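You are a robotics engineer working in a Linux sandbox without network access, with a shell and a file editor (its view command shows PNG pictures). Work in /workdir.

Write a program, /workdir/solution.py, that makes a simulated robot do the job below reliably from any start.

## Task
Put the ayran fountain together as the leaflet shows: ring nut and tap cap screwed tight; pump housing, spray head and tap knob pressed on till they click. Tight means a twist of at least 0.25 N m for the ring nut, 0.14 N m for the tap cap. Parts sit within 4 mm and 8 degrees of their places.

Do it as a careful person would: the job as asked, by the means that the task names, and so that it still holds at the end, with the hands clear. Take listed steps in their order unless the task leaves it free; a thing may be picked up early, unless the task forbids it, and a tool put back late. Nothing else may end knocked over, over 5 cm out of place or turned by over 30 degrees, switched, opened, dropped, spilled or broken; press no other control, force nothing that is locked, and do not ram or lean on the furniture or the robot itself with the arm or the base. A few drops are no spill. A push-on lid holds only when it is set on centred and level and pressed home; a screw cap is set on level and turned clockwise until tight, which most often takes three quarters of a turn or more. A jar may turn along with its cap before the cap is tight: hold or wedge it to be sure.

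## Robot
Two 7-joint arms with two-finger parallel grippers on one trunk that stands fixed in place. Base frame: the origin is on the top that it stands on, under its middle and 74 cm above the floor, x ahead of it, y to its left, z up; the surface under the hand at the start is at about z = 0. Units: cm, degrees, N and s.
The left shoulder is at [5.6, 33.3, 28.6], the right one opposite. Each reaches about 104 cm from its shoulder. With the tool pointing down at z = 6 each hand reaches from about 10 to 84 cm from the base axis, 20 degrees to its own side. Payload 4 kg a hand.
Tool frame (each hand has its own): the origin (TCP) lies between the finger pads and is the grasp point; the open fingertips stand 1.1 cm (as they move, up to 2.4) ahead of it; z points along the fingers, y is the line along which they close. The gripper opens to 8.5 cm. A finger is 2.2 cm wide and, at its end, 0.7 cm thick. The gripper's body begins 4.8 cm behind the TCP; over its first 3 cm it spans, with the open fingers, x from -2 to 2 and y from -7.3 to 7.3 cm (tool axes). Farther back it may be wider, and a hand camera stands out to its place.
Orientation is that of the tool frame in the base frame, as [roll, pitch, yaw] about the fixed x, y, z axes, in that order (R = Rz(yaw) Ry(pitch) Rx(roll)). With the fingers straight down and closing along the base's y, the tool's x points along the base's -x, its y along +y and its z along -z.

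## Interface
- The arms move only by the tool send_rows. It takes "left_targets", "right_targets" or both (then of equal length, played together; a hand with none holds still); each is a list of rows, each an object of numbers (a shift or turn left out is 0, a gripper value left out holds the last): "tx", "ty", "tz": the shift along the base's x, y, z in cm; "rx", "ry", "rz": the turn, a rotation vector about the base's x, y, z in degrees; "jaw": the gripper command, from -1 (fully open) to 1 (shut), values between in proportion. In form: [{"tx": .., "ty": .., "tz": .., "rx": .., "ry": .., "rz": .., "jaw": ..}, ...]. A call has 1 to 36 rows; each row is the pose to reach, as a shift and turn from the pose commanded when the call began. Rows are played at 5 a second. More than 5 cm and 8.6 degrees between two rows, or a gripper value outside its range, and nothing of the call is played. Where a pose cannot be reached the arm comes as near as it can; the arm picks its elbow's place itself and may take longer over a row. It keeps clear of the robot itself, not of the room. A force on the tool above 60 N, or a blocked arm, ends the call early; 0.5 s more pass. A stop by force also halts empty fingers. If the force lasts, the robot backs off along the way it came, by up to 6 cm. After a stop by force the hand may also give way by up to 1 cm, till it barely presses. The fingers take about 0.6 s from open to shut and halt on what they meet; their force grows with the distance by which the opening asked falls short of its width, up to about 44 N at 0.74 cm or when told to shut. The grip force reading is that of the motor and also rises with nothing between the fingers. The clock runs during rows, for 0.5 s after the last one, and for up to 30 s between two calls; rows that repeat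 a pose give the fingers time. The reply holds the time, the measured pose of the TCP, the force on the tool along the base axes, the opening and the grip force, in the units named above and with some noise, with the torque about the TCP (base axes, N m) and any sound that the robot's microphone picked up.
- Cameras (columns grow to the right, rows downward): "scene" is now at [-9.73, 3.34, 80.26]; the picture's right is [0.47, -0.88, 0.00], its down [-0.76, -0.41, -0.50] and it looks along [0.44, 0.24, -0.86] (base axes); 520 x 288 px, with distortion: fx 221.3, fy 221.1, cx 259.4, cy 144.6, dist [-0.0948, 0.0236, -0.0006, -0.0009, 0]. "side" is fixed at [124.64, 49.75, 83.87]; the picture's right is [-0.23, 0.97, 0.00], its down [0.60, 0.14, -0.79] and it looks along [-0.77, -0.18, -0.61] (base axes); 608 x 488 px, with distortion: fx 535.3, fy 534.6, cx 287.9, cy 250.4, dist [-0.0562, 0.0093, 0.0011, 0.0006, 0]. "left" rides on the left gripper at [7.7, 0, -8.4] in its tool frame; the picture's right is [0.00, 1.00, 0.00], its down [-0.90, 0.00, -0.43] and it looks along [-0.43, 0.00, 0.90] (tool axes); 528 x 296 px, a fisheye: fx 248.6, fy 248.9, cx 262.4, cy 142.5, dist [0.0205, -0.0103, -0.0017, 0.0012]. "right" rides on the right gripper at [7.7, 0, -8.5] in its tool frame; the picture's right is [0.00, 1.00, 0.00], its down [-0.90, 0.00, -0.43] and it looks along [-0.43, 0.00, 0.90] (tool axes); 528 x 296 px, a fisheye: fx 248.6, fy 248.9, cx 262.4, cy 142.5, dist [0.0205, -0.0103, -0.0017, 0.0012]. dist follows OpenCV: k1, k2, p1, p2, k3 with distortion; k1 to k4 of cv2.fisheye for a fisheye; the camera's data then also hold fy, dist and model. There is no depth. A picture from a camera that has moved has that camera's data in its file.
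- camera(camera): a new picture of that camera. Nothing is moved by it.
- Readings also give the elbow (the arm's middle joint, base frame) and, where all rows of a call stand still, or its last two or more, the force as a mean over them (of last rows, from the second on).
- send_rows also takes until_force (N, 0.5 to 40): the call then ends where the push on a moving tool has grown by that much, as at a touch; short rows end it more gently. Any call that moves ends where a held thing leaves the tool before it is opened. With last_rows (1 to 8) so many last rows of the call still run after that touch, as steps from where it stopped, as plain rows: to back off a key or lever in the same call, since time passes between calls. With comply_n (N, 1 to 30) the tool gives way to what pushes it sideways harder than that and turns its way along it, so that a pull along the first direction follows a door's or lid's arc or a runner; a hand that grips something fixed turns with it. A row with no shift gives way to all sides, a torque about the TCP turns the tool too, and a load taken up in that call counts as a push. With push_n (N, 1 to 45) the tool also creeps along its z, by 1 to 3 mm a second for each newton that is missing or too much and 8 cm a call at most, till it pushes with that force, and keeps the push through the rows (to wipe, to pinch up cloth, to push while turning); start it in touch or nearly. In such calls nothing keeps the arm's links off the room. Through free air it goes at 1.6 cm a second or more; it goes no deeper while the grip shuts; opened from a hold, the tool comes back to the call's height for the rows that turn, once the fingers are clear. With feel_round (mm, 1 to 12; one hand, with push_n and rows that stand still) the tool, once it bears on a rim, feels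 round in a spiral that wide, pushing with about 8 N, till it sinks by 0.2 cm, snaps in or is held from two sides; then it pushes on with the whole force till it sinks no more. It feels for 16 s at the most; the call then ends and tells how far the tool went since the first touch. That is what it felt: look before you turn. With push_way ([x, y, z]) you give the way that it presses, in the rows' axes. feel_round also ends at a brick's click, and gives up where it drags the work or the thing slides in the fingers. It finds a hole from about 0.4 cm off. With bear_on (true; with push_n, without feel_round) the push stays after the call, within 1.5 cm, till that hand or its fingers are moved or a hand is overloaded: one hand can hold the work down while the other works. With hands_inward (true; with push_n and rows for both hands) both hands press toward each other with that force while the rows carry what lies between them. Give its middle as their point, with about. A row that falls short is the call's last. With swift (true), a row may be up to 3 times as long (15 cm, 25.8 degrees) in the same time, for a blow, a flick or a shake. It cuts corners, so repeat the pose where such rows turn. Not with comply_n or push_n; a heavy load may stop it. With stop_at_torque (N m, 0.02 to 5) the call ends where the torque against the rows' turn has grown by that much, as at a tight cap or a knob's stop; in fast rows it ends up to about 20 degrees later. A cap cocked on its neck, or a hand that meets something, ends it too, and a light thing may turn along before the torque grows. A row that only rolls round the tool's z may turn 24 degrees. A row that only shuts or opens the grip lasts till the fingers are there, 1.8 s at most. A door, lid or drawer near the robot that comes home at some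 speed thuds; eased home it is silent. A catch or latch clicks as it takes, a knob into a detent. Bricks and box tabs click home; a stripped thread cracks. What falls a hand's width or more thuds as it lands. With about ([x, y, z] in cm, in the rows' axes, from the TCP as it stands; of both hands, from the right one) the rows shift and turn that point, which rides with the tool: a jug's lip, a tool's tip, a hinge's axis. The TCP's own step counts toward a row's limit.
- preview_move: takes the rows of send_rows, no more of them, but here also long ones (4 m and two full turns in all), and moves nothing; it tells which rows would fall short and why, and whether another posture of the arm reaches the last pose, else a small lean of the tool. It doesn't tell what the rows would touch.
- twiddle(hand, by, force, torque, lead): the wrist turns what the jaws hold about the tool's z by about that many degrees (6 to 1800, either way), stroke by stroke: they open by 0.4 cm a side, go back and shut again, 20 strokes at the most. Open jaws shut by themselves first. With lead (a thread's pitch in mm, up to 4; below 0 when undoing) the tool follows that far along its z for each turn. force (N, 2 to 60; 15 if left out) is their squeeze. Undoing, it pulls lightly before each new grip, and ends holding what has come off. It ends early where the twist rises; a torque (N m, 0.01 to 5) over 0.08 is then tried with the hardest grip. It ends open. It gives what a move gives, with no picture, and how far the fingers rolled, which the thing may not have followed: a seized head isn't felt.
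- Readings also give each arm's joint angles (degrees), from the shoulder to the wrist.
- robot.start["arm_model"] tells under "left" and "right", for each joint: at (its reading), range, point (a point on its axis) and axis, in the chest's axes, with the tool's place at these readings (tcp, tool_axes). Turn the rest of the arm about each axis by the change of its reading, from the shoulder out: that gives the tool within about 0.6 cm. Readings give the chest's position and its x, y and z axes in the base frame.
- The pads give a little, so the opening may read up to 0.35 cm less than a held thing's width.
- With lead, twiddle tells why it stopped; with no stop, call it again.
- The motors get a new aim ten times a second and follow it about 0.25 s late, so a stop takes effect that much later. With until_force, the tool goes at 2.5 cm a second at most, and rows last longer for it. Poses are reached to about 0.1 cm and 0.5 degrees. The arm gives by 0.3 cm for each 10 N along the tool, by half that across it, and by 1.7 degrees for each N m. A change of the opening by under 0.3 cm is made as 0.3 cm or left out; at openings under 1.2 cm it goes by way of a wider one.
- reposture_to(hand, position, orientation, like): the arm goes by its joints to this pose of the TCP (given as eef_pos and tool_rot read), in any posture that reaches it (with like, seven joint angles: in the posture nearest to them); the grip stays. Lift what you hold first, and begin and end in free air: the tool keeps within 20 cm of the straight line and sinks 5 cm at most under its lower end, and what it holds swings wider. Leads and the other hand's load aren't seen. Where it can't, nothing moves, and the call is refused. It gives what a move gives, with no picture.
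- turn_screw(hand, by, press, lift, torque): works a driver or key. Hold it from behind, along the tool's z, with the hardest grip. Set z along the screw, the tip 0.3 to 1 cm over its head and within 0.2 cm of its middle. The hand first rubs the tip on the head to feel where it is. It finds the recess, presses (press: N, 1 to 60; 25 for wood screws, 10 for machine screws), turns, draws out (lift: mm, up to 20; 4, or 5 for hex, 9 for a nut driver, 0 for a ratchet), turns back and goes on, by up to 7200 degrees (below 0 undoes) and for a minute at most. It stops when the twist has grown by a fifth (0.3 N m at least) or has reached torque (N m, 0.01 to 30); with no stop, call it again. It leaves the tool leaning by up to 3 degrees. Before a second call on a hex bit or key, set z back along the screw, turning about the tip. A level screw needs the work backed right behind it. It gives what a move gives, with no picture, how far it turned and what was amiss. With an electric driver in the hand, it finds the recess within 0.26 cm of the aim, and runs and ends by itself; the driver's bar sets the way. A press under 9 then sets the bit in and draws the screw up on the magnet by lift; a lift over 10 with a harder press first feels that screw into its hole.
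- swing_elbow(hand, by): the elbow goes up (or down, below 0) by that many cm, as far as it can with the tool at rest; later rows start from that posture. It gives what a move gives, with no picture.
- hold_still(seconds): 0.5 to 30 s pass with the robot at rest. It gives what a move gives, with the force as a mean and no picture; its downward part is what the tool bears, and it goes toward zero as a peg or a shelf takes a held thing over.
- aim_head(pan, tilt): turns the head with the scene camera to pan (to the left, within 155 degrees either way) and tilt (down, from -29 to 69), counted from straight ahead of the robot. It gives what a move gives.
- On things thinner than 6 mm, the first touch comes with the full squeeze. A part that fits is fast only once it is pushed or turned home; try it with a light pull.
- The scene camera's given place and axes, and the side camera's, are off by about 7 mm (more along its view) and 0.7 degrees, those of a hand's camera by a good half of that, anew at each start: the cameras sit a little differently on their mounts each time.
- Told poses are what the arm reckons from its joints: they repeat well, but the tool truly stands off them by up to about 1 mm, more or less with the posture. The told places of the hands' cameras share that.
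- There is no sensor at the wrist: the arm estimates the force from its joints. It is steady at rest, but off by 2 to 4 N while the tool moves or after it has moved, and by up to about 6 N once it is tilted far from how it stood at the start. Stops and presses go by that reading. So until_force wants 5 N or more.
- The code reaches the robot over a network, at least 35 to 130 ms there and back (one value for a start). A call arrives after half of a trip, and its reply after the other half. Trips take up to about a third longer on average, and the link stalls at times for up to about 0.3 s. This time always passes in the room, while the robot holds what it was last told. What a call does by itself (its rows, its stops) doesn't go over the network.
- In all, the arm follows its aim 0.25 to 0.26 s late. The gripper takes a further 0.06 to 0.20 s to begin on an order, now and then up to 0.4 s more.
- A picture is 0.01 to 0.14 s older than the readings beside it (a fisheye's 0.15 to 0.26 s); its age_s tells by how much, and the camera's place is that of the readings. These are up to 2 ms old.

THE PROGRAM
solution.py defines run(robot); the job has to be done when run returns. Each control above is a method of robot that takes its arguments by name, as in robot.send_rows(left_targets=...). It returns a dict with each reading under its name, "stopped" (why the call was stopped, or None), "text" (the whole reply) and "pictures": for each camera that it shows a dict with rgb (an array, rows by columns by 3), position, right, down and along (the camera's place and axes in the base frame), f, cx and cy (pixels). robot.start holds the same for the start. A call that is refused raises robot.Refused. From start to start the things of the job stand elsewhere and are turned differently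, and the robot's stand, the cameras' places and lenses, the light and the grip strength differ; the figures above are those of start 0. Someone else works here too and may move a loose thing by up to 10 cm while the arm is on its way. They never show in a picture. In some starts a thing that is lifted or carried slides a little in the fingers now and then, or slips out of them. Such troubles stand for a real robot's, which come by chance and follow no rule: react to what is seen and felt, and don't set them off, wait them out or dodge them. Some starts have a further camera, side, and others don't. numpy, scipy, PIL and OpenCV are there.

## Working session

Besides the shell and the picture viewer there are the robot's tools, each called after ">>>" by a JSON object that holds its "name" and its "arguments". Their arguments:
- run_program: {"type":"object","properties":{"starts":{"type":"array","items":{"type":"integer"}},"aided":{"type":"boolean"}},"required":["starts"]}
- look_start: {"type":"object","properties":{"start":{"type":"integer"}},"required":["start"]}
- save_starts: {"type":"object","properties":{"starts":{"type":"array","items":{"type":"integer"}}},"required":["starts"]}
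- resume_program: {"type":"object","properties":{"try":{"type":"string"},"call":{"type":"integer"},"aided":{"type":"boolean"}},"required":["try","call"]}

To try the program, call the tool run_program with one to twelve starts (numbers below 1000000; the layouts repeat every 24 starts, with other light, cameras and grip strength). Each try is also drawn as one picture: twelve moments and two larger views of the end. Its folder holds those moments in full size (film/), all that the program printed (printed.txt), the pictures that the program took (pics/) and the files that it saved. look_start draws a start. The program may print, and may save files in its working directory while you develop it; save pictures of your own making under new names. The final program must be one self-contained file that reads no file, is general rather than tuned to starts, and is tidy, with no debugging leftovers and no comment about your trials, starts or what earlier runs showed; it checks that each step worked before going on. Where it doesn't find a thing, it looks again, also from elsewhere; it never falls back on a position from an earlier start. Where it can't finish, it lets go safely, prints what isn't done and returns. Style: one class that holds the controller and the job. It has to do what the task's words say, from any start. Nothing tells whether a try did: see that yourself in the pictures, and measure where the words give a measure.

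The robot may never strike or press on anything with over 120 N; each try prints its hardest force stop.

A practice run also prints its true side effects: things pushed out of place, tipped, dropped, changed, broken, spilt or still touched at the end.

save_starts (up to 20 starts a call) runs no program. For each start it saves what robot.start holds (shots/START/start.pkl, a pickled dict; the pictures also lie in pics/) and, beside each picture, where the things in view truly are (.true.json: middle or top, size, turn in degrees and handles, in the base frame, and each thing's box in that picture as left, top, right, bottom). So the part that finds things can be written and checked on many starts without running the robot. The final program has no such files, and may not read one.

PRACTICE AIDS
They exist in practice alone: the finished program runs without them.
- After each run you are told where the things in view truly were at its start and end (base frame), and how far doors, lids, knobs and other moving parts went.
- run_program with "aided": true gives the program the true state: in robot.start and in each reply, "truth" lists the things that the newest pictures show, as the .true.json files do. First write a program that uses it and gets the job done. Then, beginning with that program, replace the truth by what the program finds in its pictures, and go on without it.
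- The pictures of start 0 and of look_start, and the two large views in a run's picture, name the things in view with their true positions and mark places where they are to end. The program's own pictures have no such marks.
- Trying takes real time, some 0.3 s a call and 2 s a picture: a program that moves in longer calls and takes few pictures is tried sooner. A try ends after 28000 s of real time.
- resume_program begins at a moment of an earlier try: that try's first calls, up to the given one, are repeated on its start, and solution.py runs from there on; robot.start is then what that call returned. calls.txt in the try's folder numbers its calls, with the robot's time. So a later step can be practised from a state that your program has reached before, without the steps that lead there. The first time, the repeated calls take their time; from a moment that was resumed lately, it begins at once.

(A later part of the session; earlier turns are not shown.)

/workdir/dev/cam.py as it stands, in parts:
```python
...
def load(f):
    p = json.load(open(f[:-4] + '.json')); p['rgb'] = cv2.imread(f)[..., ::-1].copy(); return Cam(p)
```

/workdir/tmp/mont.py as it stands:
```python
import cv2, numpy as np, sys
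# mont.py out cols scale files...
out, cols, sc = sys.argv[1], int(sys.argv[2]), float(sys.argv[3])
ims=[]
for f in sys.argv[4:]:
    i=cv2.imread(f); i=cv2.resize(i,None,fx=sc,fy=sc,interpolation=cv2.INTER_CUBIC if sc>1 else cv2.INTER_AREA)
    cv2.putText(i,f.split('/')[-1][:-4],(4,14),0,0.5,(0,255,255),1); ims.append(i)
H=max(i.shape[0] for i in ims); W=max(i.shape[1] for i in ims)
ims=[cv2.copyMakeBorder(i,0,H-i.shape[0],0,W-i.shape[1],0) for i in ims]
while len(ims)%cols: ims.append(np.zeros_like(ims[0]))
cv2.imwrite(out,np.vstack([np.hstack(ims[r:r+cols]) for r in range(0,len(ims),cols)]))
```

View /workdir/tmp/m.png

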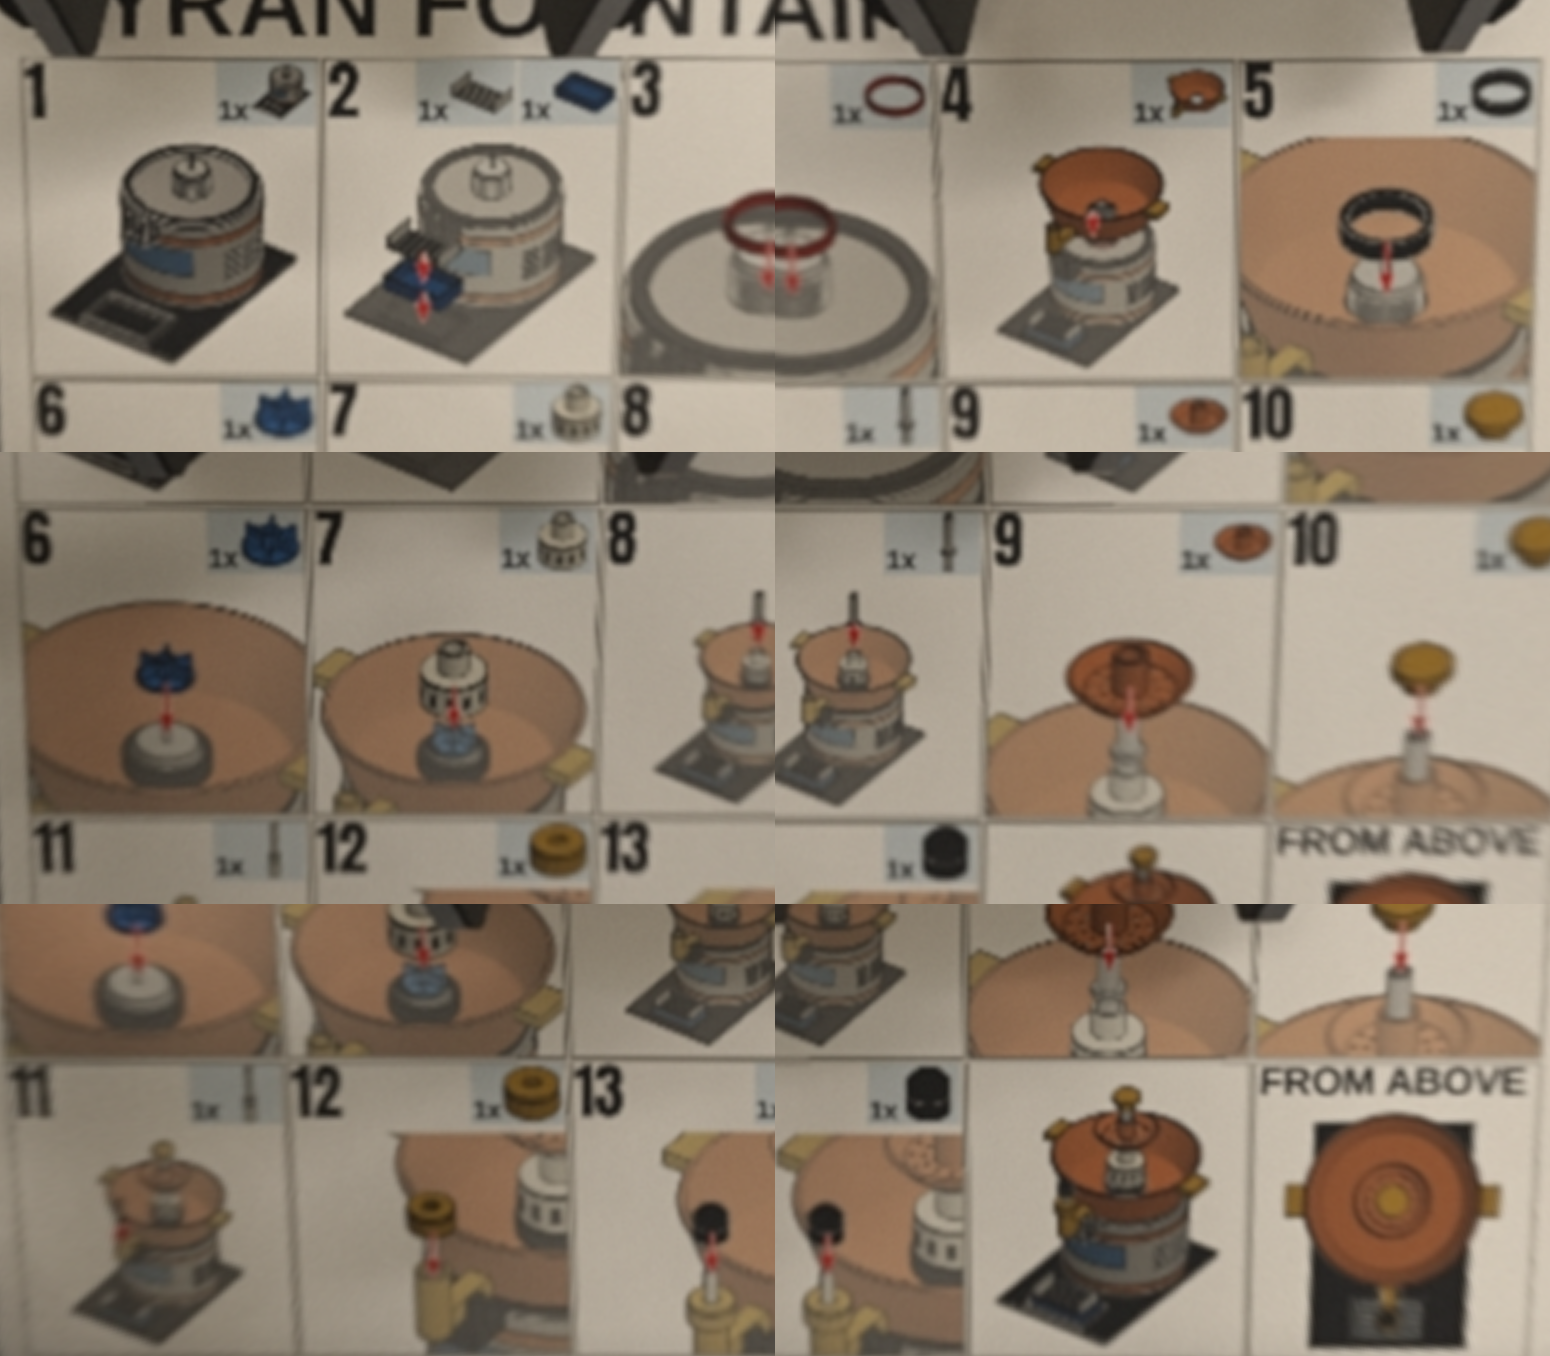

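```bash
cd /workdir; for i in $(seq 0 23); do cp shots/$i/pics/000_left.png tmp/L$i.png; done; python3 tmp/mont.py tmp/m.png 4 0.75 $(for i in $(seq 0 23); do echo tmp/L$i.png; done); python3 - <<'E'
import cv2, numpy as np
for i in range(24):
    o=[]
    for c in('left','right'):
        g=cv2.imread(f'/workdir/shots/{i}/pics/000_{c}.png',0).astype(float)
        a=g[170:260,100:440]
        gx=np.hypot(cv2.Sobel(a,6,1,0),cv2.Sobel(a,6,0,1)); b=cv2.GaussianBlur(a,(0,0),2); gb=np.hypot(cv2.Sobel(b,6,1,0),cv2.Sobel(b,6,0,1))
        o+= [round(np.percentile(gx,99)/np.percentile(gb,99),2), round(g.mean())]
    print(i,o)
E
```

```text
0 [np.float64(1.88), 116, np.float64(2.36), 114]
1 [np.float64(1.84), 131, np.float64(2.18), 125]
2 [np.float64(2.04), 130, np.float64(2.05), 129]
3 [np.float64(2.22), 137, np.float64(2.01), 145]
4 [np.float64(1.84), 144, np.float64(2.14), 142]
5 [np.float64(2.42), 116, np.float64(1.81), 136]
6 [np.float64(1.78), 141, np.float64(2.15), 122]
7 [np.float64(2.58), 130, np.float64(2.3), 116]
8 [np.float64(1.86), 147, np.float64(1.85), 125]
9 [np.float64(2.59), 129, np.float64(2.09), 127]
10 [np.float64(2.26), 135, np.float64(2.3), 141]
11 [np.float64(1.85), 138, np.float64(2.21), 134]
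12 [np.float64(2.16), 111, np.float64(2.36), 113]
13 [np.float64(1.85), 155, np.float64(2.34), 139]
14 [np.float64(2.19), 125, np.float64(2.16), 122]
15 [np.float64(1.89), 149, np.float64(2.02), 157]
16 [np.float64(2.08), 124, np.float64(2.05), 127]
17 [np.float64(2.19), 147, np.float64(2.18), 120]
18 [np.float64(1.95), 128, np.float64(1.93), 169]
19 [np.float64(1.76), 124, np.float64(2.28), 134]
20 [np.float64(2.51), 117, np.float64(1.79), 129]
21 [np.float64(1.91), 124, np.float64(1.92), 121]
22 [np.float64(1.87), 147, np.float64(2.24), 124]
23 [np.float64(2.44), 127, np.float64(1.91), 134]
```

View /workdir/tmp/m.png

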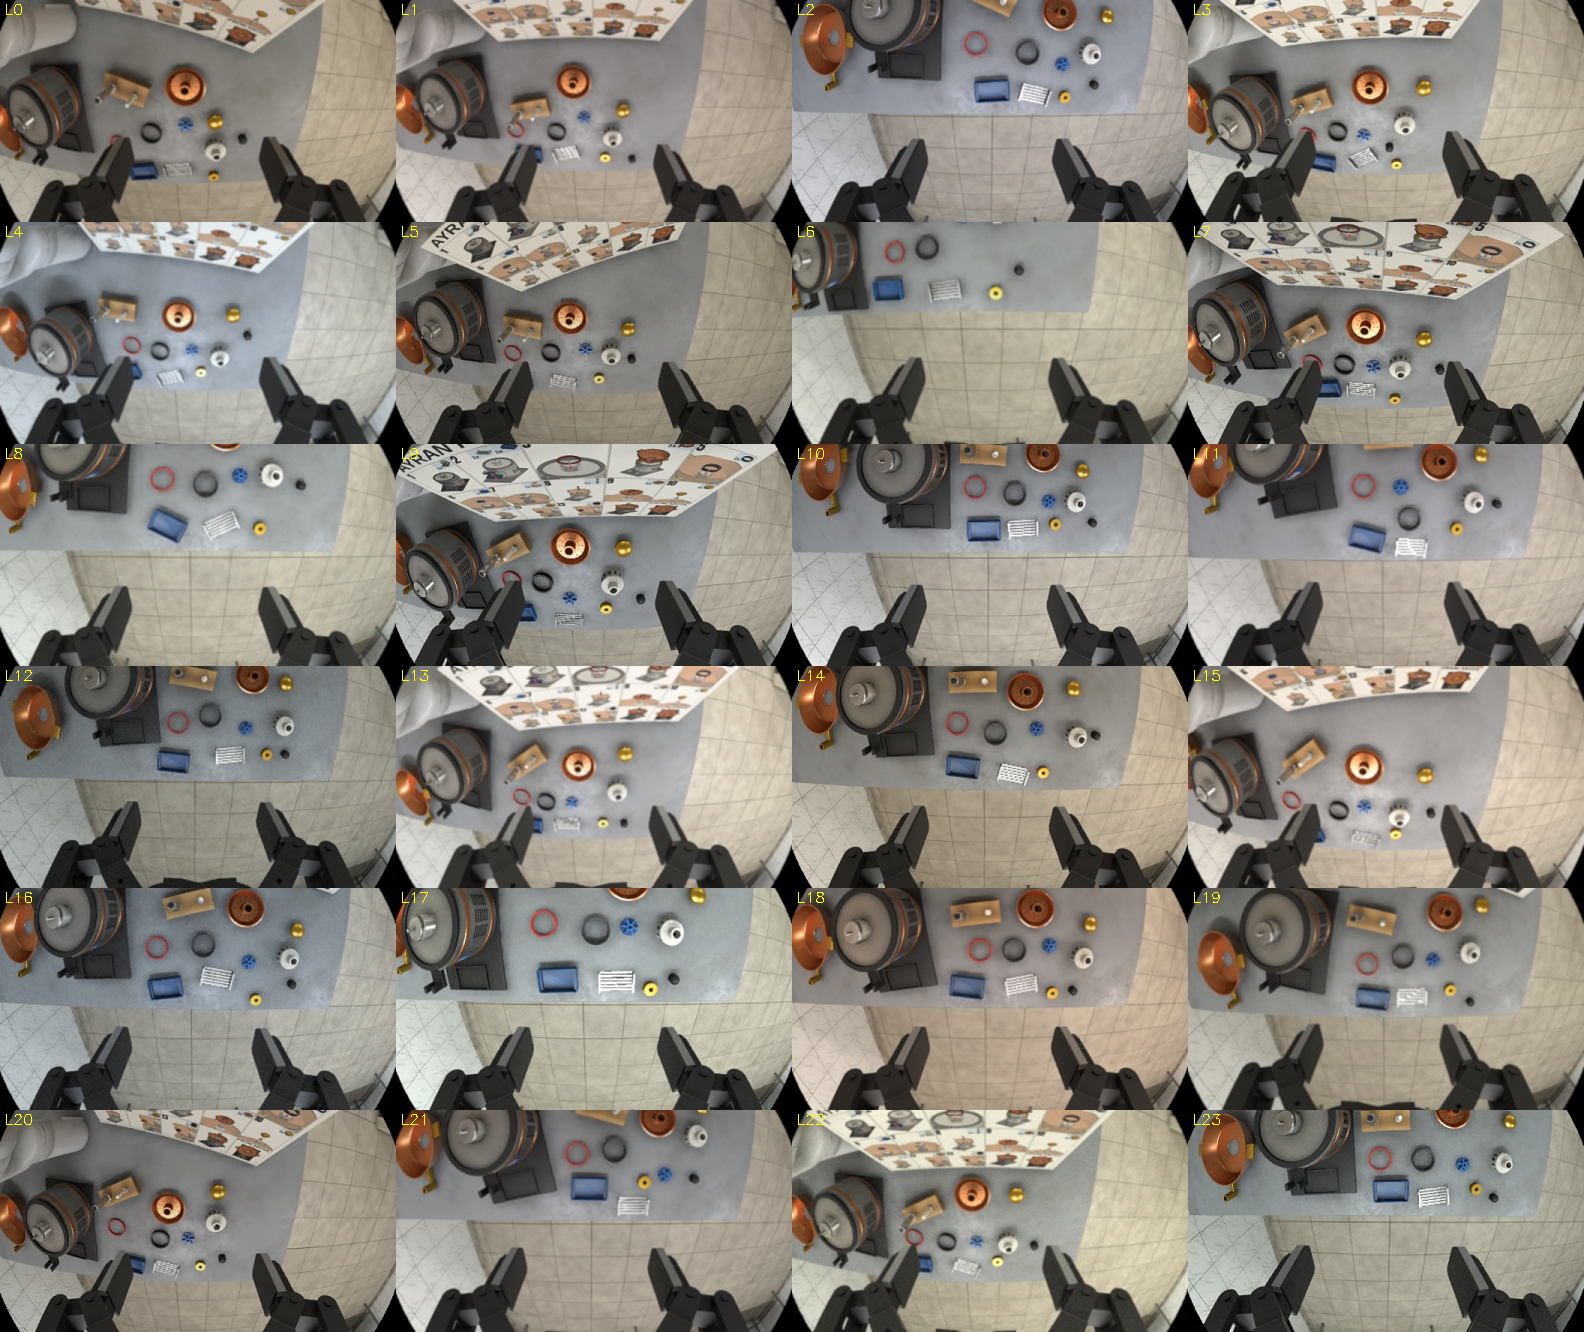

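```bash
cd /workdir; cat > dev/base.py <<'E'
import numpy as np, cv2, json, pickle
from scipy.spatial.transform import Rotation as Rot

def down(yaw=0.0, pitch=0.0):
    """fingers down; yaw 0: camera on the robot's side looking ahead."""
    return Rot.from_euler('ZY', [yaw, pitch], degrees=True) * Rot.from_euler('xyz', [180, 0, 180], degrees=True)

class Base:
    def __init__(self, robot):
        self.robot = robot
        self.r = robot.start
        self.truth = {}
        self.n = 0
        self.note(robot.start)
    def note(self, r):
        if 'left_eef_pos' in r: self.r = r
        t = r.get('truth')
        if t:
            for x in (t['things'] if isinstance(t, dict) else t): self.truth[x['name']] = x
        for l in r['text'].split('\n'):
            if ':' not in l or l.split(':')[0] not in r or 'sound' in l or 'reach' in l: print('   >', l)
        return r
    def pos(self, h): return np.array(self.r[h + '_eef_pos'], float)
    def rot(self, h): return Rot.from_euler('xyz', self.r[h + '_tool_rot'], degrees=True)
    def ang(self, h):
        a = (self.rot(h) * down().inv()).as_euler('ZYX', degrees=True)
        p = self.pos(h); q7 = self.r[h + '_joint angles'][6]
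        az = np.degrees(np.arctan2(p[1] - (33 if h == 'left' else -33), p[0] - 6))
        guess = az - 180 + (-q7 if h == 'left' else q7)
        a[0] += 360 * np.round((guess - a[0]) / 360)
        return a
    def plan(self, h, p=None, yaw=None, pitch=None, roll=0):
        p0 = self.pos(h); a0 = self.ang(h)
        p1 = p0 if p is None else np.array(p, float)
        a1 = np.array([a0[0] if yaw is None else yaw, a0[1] if pitch is None else pitch, roll])
        return p0, a0, p1, a1
    def move(self, h, p=None, yaw=None, pitch=0, jaw=None, step=4.0, turn=8.0, hold=0, roll=0, **kw):
        p0, a0, p1, a1 = self.plan(h, p, yaw, pitch, roll)
        n = int(max(1, np.ceil(np.linalg.norm(p1 - p0) / step), np.ceil(np.linalg.norm(a1 - a0) / turn)))
        k = int(max(np.ceil(n / 32), np.ceil(np.linalg.norm(a1 - a0) / 170))); m = int(np.ceil(n / k))
        O = lambda s: Rot.from_euler('ZYX', a0 + (a1 - a0) * s, degrees=True)
        for j in range(k):
            rows = []
            for i in list(range(1, m + 1)) + [m] * (hold if j == k - 1 else 0):
                w = (O((j + i / m) / k) * O(j / k).inv()).as_rotvec(degrees=True)
                row = dict(zip(('tx', 'ty', 'tz', 'rx', 'ry', 'rz'), map(float, np.r_[(p1 - p0) * i / m / k, w])))
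                if jaw is not None: row['jaw'] = float(jaw)
                rows.append(row)
            r = self.note(self.robot.send_rows(**{h + '_targets': rows}, **kw))
            if r['stopped']:
                print('stopped:', r['stopped']); break
        return r
    def jaw(self, h, v, n=3):
        return self.note(self.robot.send_rows(**{h + '_targets': [{'jaw': float(v)}] * n}))
    def look(self, cam, tag=''):
        r = self.note(self.robot.camera(camera=cam))
        p = dict(r['pictures'][cam]); self.n += 1
        if cam in ('left', 'right'):
            p['tcp'] = self.pos(cam); p['rpy'] = self.r[cam + '_tool_rot']; p['width'] = self.r[cam + '_width']; p['q'] = self.r[cam + '_joint angles']
        p['truth'] = dict(self.truth)
        pickle.dump(p, open(f'p{self.n:03d}_{cam}_{tag}.pkl', 'wb'))
        return p
    def view(self, h, target, dist, yaw, pitch=0, tag='', minz=0, up=0):
        R = down(yaw, pitch)
        along = Rot.from_euler('y', up, degrees=True).apply([-0.43, 0, 0.903])
        p = np.array(target) - R.apply(along) * dist - R.apply([7.7, 0, -8.4])
        if p[2] < minz: p = p - R.apply(along) * (minz - p[2]) / -R.apply(along)[2]
        self.move(h, p, yaw, pitch, hold=2)
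        return self.look(h, tag)
    def show(self, h, tag=''):
        r = self.r
        print(tag, h, 't', r['clock'], r[h + '_eef_pos'], np.round(self.ang(h), 1), 'F', r[h + '_contact_force'], 'T', r[h + '_ft_torque'], 'w', r[h + '_width'], 'g', r[h + '_grip_force'], 'q', r[h + '_joint angles'], r['stopped'] or '')
E
cat > dev/x1.py <<'E'
def run(robot):
    b = Base(robot)
    h = 'left'
    b.look('side')
    C = lambda n: np.array(b.truth[n]['centre'])
    b.move(h, [35, 60, 32], -60)
    for yaw in (-30, -90, -150, -210, -270):
        b.view(h, [38, 60, 0], 30, yaw, tag='cal', up=10); b.show(h)
    for yaw in (-200, -100):
        b.move(h, [38, 62, 22], yaw)
        for n in ('drip tray', 'drip grid', 'tap cap', 'tap knob', 'pump housing', 'spray head', 'froth dish', 'impeller', 'ring nut'):
            b.view(h, C(n), 14, yaw, tag=n.replace(' ', ''), minz=8 if n not in ('ring nut', 'froth dish') else 13, up=12)
        b.show(h)
        b.view(h, C('drying block') + [0, 0, 5], 14, yaw, tag='block', minz=14, up=12)
        b.view(h, C('basin gasket'), 14, yaw, tag='gasket', minz=14, up=12)
    b.move(h, [45, 50, 25], -120)
    b.view(h, C('drying block') + [0, 0, 5], 16, -160, -35, tag='block', minz=10, up=12)
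    b.move(h, [45, 45, 28], -160)
    F = C('ayran fountain'); a = np.radians(b.truth['ayran fountain']['yaw'] - 90); f = np.array([np.cos(a), np.sin(a), 0])
    ax = F - f * 4; ax[2] = 16
    for yaw, pitch in ((-90, 0), (-180, 0), (-270, 0), (-180, -35), (-100, -35)):
        b.view(h, ax, 15, yaw, pitch, tag='boss', minz=22, up=12); b.show(h)
    b.move(h, [45, 35, 28], -160)
    b.view(h, ax + f * 10, 14, -180, 0, tag='fork', minz=21, up=12)
    b.move(h, [48, 35, 24], -160)
    b.view(h, ax + f * 10 - [0, 0, 3], 16, -140, -35, tag='fork', minz=16, up=12); b.show(h)
    b.move(h, [48, 35, 24], -160)
    b.view(h, ax + f * 14 - [0, 0, 15], 20, -180, 0, tag='seat', minz=20, up=12); b.show(h)
    h = 'right'
    B = C('copper basin'); a = np.radians(b.truth['copper basin']['yaw'] - 90); f = np.array([np.cos(a), np.sin(a), 0])
    for yaw in (-30, -120, -210):
        b.view(h, B, 26, yaw, tag='basin', up=12, minz=14); b.show(h)
    b.view(h, B + f * 12, 14, -210, tag='tap', up=12, minz=10)
    b.view(h, B + f * 12, 14, -190, -35, tag='tap', up=12, minz=9); b.show(h)
    b.view(h, B + f * 12, 16, -270, -35, tag='tap', up=12, minz=9); b.show(h)
E
cat dev/base.py dev/x1.py > solution.py
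```

```text
(no output)
```

>>> {"name": "run_program", "arguments": {"starts": [7], "aided": true}}

```text
start 7: the program ran to its end; ended at 115 s after 93 calls; force stops 0; side effects: none; picture: runs/004_start7/film.png
truly, at the start (base frame, cm): ayran fountain middle [27.6, 27.9, 9.4], turned 97.0 degrees; drip tray middle [47.3, 48.6, 1.1], turned 97.0 degrees; drip grid middle [47.4, 59.3, 1.0], turned 85.0 degrees; basin gasket middle [38.8, 45.9, 0.4], turned 81.0 degrees; copper basin middle [36.9, -1.9, 3.0], turned 77.0 degrees; impeller middle [39.0, 63.2, 0.9], turned 75.0 degrees; riser tube middle [29.2, 44.2, 5.8], turned 115.0 degrees; froth dish middle [27.2, 61.7, 1.7], turned 81.0 degrees; tap piston middle [26.9, 49.3, 4.6], turned 115.0 degrees; ring nut middle [38.5, 55.3, 0.8], turned 78.0 degrees; pump housing middle [38.0, 70.0, 2.6], turned 87.0 degrees; spray head middle [30.2, 75.5, 1.4], turned 65.0 degrees; tap cap middle [50.8, 69.2, 0.8], turned 115.0 degrees; tap knob middle [39.7, 81.1, 1.2], turned 100.0 degrees; leaflet middle [8.8, 62.4, 13.3], turned 84.0 degrees; drying block middle [28.0, 46.8, 1.4], turned 115.0 degrees
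truly, at the end (base frame, cm): ayran fountain middle [27.6, 27.9, 9.4], turned 97.0 degrees; drip tray middle [47.3, 48.6, 1.1], turned 97.0 degrees; drip grid middle [45.1, 65.4, 1.0], turned 85.0 degrees; basin gasket middle [38.8, 45.9, 0.4], turned 81.0 degrees; copper basin middle [36.9, -1.9, 3.0], turned 77.0 degrees; impeller middle [39.0, 63.2, 0.9], turned 75.0 degrees; riser tube middle [29.2, 44.2, 5.8], turned 115.0 degrees; froth dish middle [27.2, 61.7, 1.7], turned 81.0 degrees; tap piston middle [26.9, 49.3, 4.6], turned 115.0 degrees; ring nut middle [38.5, 55.3, 0.8], turned 78.0 degrees; pump housing middle [38.0, 70.0, 2.6], turned 87.0 degrees; spray head middle [30.2, 75.5, 1.4], turned 65.0 degrees; tap cap middle [50.8, 69.2, 0.8], turned 115.0 degrees; tap knob middle [39.7, 81.1, 1.2], turned 100.0 degrees; drying block middle [28.0, 46.8, 1.4], turned 115.0 degrees; leaflet middle [8.8, 62.4, 13.3], turned 84.0 degrees
4, 51.8] 
   > taken
   > taken
   > taken
   > taken
   > taken
   > taken
   > taken
   > taken
   > taken
   > taken
   > taken
 left t 58.0 [37.9, 52.56, 13.03] [-1.001e+02  1.000e-01  0.000e+00] F [-0.2, 0.0, -0.9] T [0.02, -0.17, -0.09] w 8.52 g 0.0 q [-27.9, 22.9, 4.9, 115.2, -2.7, 42.0, -45.4] 
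   > taken
   > taken
   > taken
   > taken
 left t 71.7 [23.63, 23.22, 22.24] [-89.8   0.   -0.1] F [0.8, 0.1, -1.7] T [0.05, 0.07, -0.14] w 8.52 g 0.0 q [-26.3, -11.6, -44.4, 130.2, -9.6, 58.6, -102.7] 
   > taken
 left t 75.2 [19.37, 27.37, 22.23] [-1.801e+02  1.000e-01  2.000e-01] F [0.8, -0.4, -2.2] T [0.04, 0.12, -0.04] w 8.52 g 0.1 q [-1.5, -18.6, -15.7, 136.9, -5.8, 61.0, -10.5] 
   > taken
 left t 78.8 [23.68, 31.66, 22.2] [-2.699e+02 -3.000e-01 -1.000e-01] F [-0.4, 0.3, -0.5] T [-0.14, -0.09, -0.08] w 8.52 g 0.1 q [16.9, -12.8, 9.8, 134.4, 2.9, 58.3, 80.9] 
   > taken
 left t 82.5 [23.74, 27.37, 23.46] [-180.1  -35.1    0. ] F [0.9, -1.4, -1.7] T [0.22, 0.18, -0.3] w 8.52 g 0.1 q [4.8, 16.6, -5.0, 113.4, -4.3, 84.7, -8.3] 
   > taken
 left t 85.7 [23.64, 27.53, 23.49] [-100.   -34.7   -0.1] F [0.1, 1.0, -1.4] T [-0.24, 0.06, -0.17] w 8.52 g 0.0 q [-15.3, 1.2, 15.2, 132.5, -27.2, 72.7, -35.1] 
   > taken
   > taken
 left t 94.2 [34.17, 29.14, 21.24] [-140.   -34.8   -0.2] F [1.3, -0.5, 0.0] T [0.19, 0.05, -0.29] w 8.52 g 0.1 q [-7.9, 25.4, 3.3, 103.9, -17.3, 82.6, -21.5] 
   > taken
 left t 97.8 [36.32, 29.11, 19.99] [-1.796e+02  1.000e-01  1.000e-01] F [1.7, -0.4, -0.2] T [0.17, 0.21, -0.16] w 8.52 g 0.1 q [3.4, 7.9, -4.0, 120.0, 0.6, 52.0, -8.2] 
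   > taken
 right t 100.1 [38.33, -2.72, 19.89] [-29.9   0.    0. ] F [0.3, 1.0, -1.4] T [-0.24, 0.09, -0.08] w 8.52 g 0.1 q [50.3, 24.2, 10.5, 96.8, -5.0, 59.4, 111.9] 
   > taken
 right t 103.6 [36.12, -3.33, 19.93] [-1.202e+02 -1.000e-01  1.000e-01] F [-0.4, 0.3, -1.7] T [-0.07, -0.12, -0.14] w 8.52 g 0.0 q [67.7, 23.6, 32.4, 101.2, -14.3, 59.4, 29.7] 
   > taken
 right t 107.1 [35.44, -1.12, 19.83] [-2.099e+02  0.000e+00 -1.000e-01] F [-0.6, 1.0, 0.3] T [-0.07, -0.14, -0.23] w 8.52 g 0.0 q [83.5, 30.2, 54.5, 99.7, -27.1, 64.2, -50.5] 
   > taken
   > taken
 right t 111.3 [47.98, -4.46, 9.84] [-190.1  -35.1    0.4] F [-0.3, 0.5, -0.5] T [-0.09, 0.04, -0.13] w 8.52 g 0.1 q [35.1, 62.6, 30.3, 56.8, -39.1, 100.8, -16.8] 
   > taken
 right t 114.4 [48.58, -5.46, 11.19] [-2.702e+02 -3.460e+01 -1.000e-01] F [0.2, 0.1, -1.0] T [-0.01, 0.11, -0.17] w 8.52 g 0.0 q [39.4, 41.9, 39.7, 108.5, -74.4, 63.2, -45.9]
```

```bash
cd /workdir; ls runs/*7/
```

```text
calls.txt
film
film.png
p001_side_.pkl
p002_left_cal.pkl
p003_left_cal.pkl
p004_left_cal.pkl
p005_left_cal.pkl
p006_left_cal.pkl
p007_left_driptray.pkl
p008_left_dripgrid.pkl
p009_left_tapcap.pkl
p010_left_tapknob.pkl
p011_left_pumphousing.pkl
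p012_left_sprayhead.pkl
p013_left_frothdish.pkl
p014_left_impeller.pkl
p015_left_ringnut.pkl
p016_left_block.pkl
p017_left_gasket.pkl
p018_left_driptray.pkl
p019_left_dripgrid.pkl
p020_left_tapcap.pkl
p021_left_tapknob.pkl
p022_left_pumphousing.pkl
p023_left_sprayhead.pkl
p024_left_frothdish.pkl
p025_left_impeller.pkl
p026_left_ringnut.pkl
p027_left_block.pkl
p028_left_gasket.pkl
p029_left_block.pkl
p030_left_boss.pkl
p031_left_boss.pkl
p032_left_boss.pkl
p033_left_boss.pkl
p034_left_boss.pkl
p035_left_fork.pkl
p036_left_fork.pkl
p037_left_seat.pkl
p038_right_basin.pkl
p039_right_basin.pkl
p040_right_basin.pkl
p041_right_tap.pkl
p042_right_tap.pkl
p043_right_tap.pkl
pics
printed.txt
solution.py
```

```bash
cd /workdir; cat > tmp/pm.py <<'E'
import cv2, numpy as np, sys, pickle, glob
# pm.py run cols scale crop(x0,y0,x1,y1|-) numbers...
run, cols, sc, crop = sys.argv[1], int(sys.argv[2]), float(sys.argv[3]), sys.argv[4]
ims=[]
for n in sys.argv[5:]:
    f=glob.glob(f'/workdir/runs/{run}_*/p{int(n):03d}_*.pkl')[0]
    i=pickle.load(open(f,'rb'))['rgb'][...,::-1].copy()
    if crop!='-':
        x0,y0,x1,y1=map(int,crop.split(',')); i=i[y0:y1,x0:x1]
    i=cv2.resize(i,None,fx=sc,fy=sc,interpolation=cv2.INTER_CUBIC if sc>1 else cv2.INTER_AREA)
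    cv2.putText(i,f.split('/')[-1][:-4],(4,14),0,0.5,(0,255,255),1); ims.append(i)
H=max(i.shape[0] for i in ims); W=max(i.shape[1] for i in ims)
ims=[cv2.copyMakeBorder(i,0,H-i.shape[0],0,W-i.shape[1],0) for i in ims]
while len(ims)%cols: ims.append(np.zeros_like(ims[0]))
cv2.imwrite('/workdir/tmp/m.png',np.vstack([np.hstack(ims[r:r+cols]) for r in range(0,len(ims),cols)]))
E
python3 tmp/pm.py 004 3 1 - 2 4 6 7 8 9 10 11 12 13 14 15 16 17 29
```

```text
(no output)
```

View /workdir/tmp/m.png

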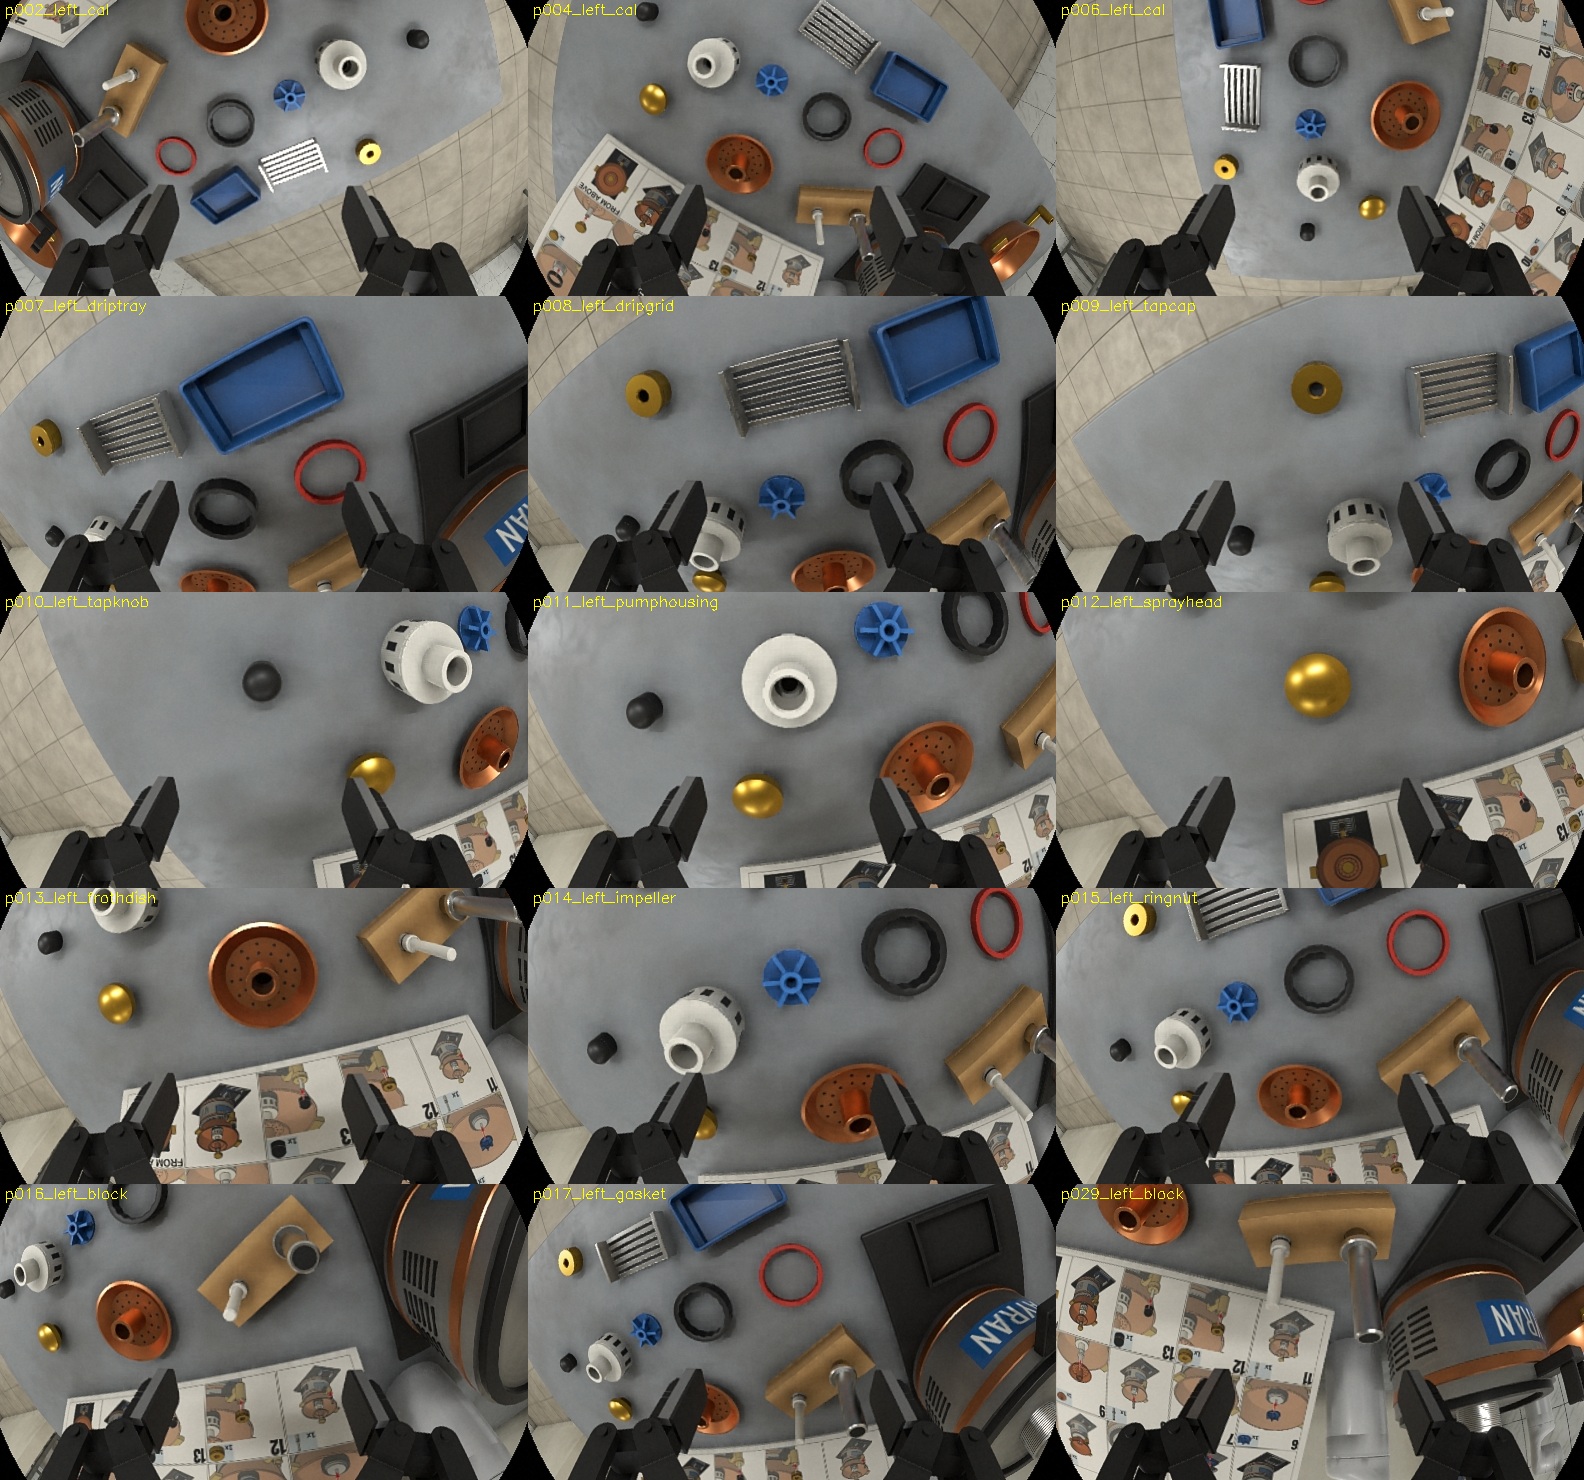

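```bash
cd /workdir; python3 tmp/pm.py 004 3 1 - 30 31 32 33 34 35 36 37 38 39 40 41 42 43 19
```

```text
(no output)
```

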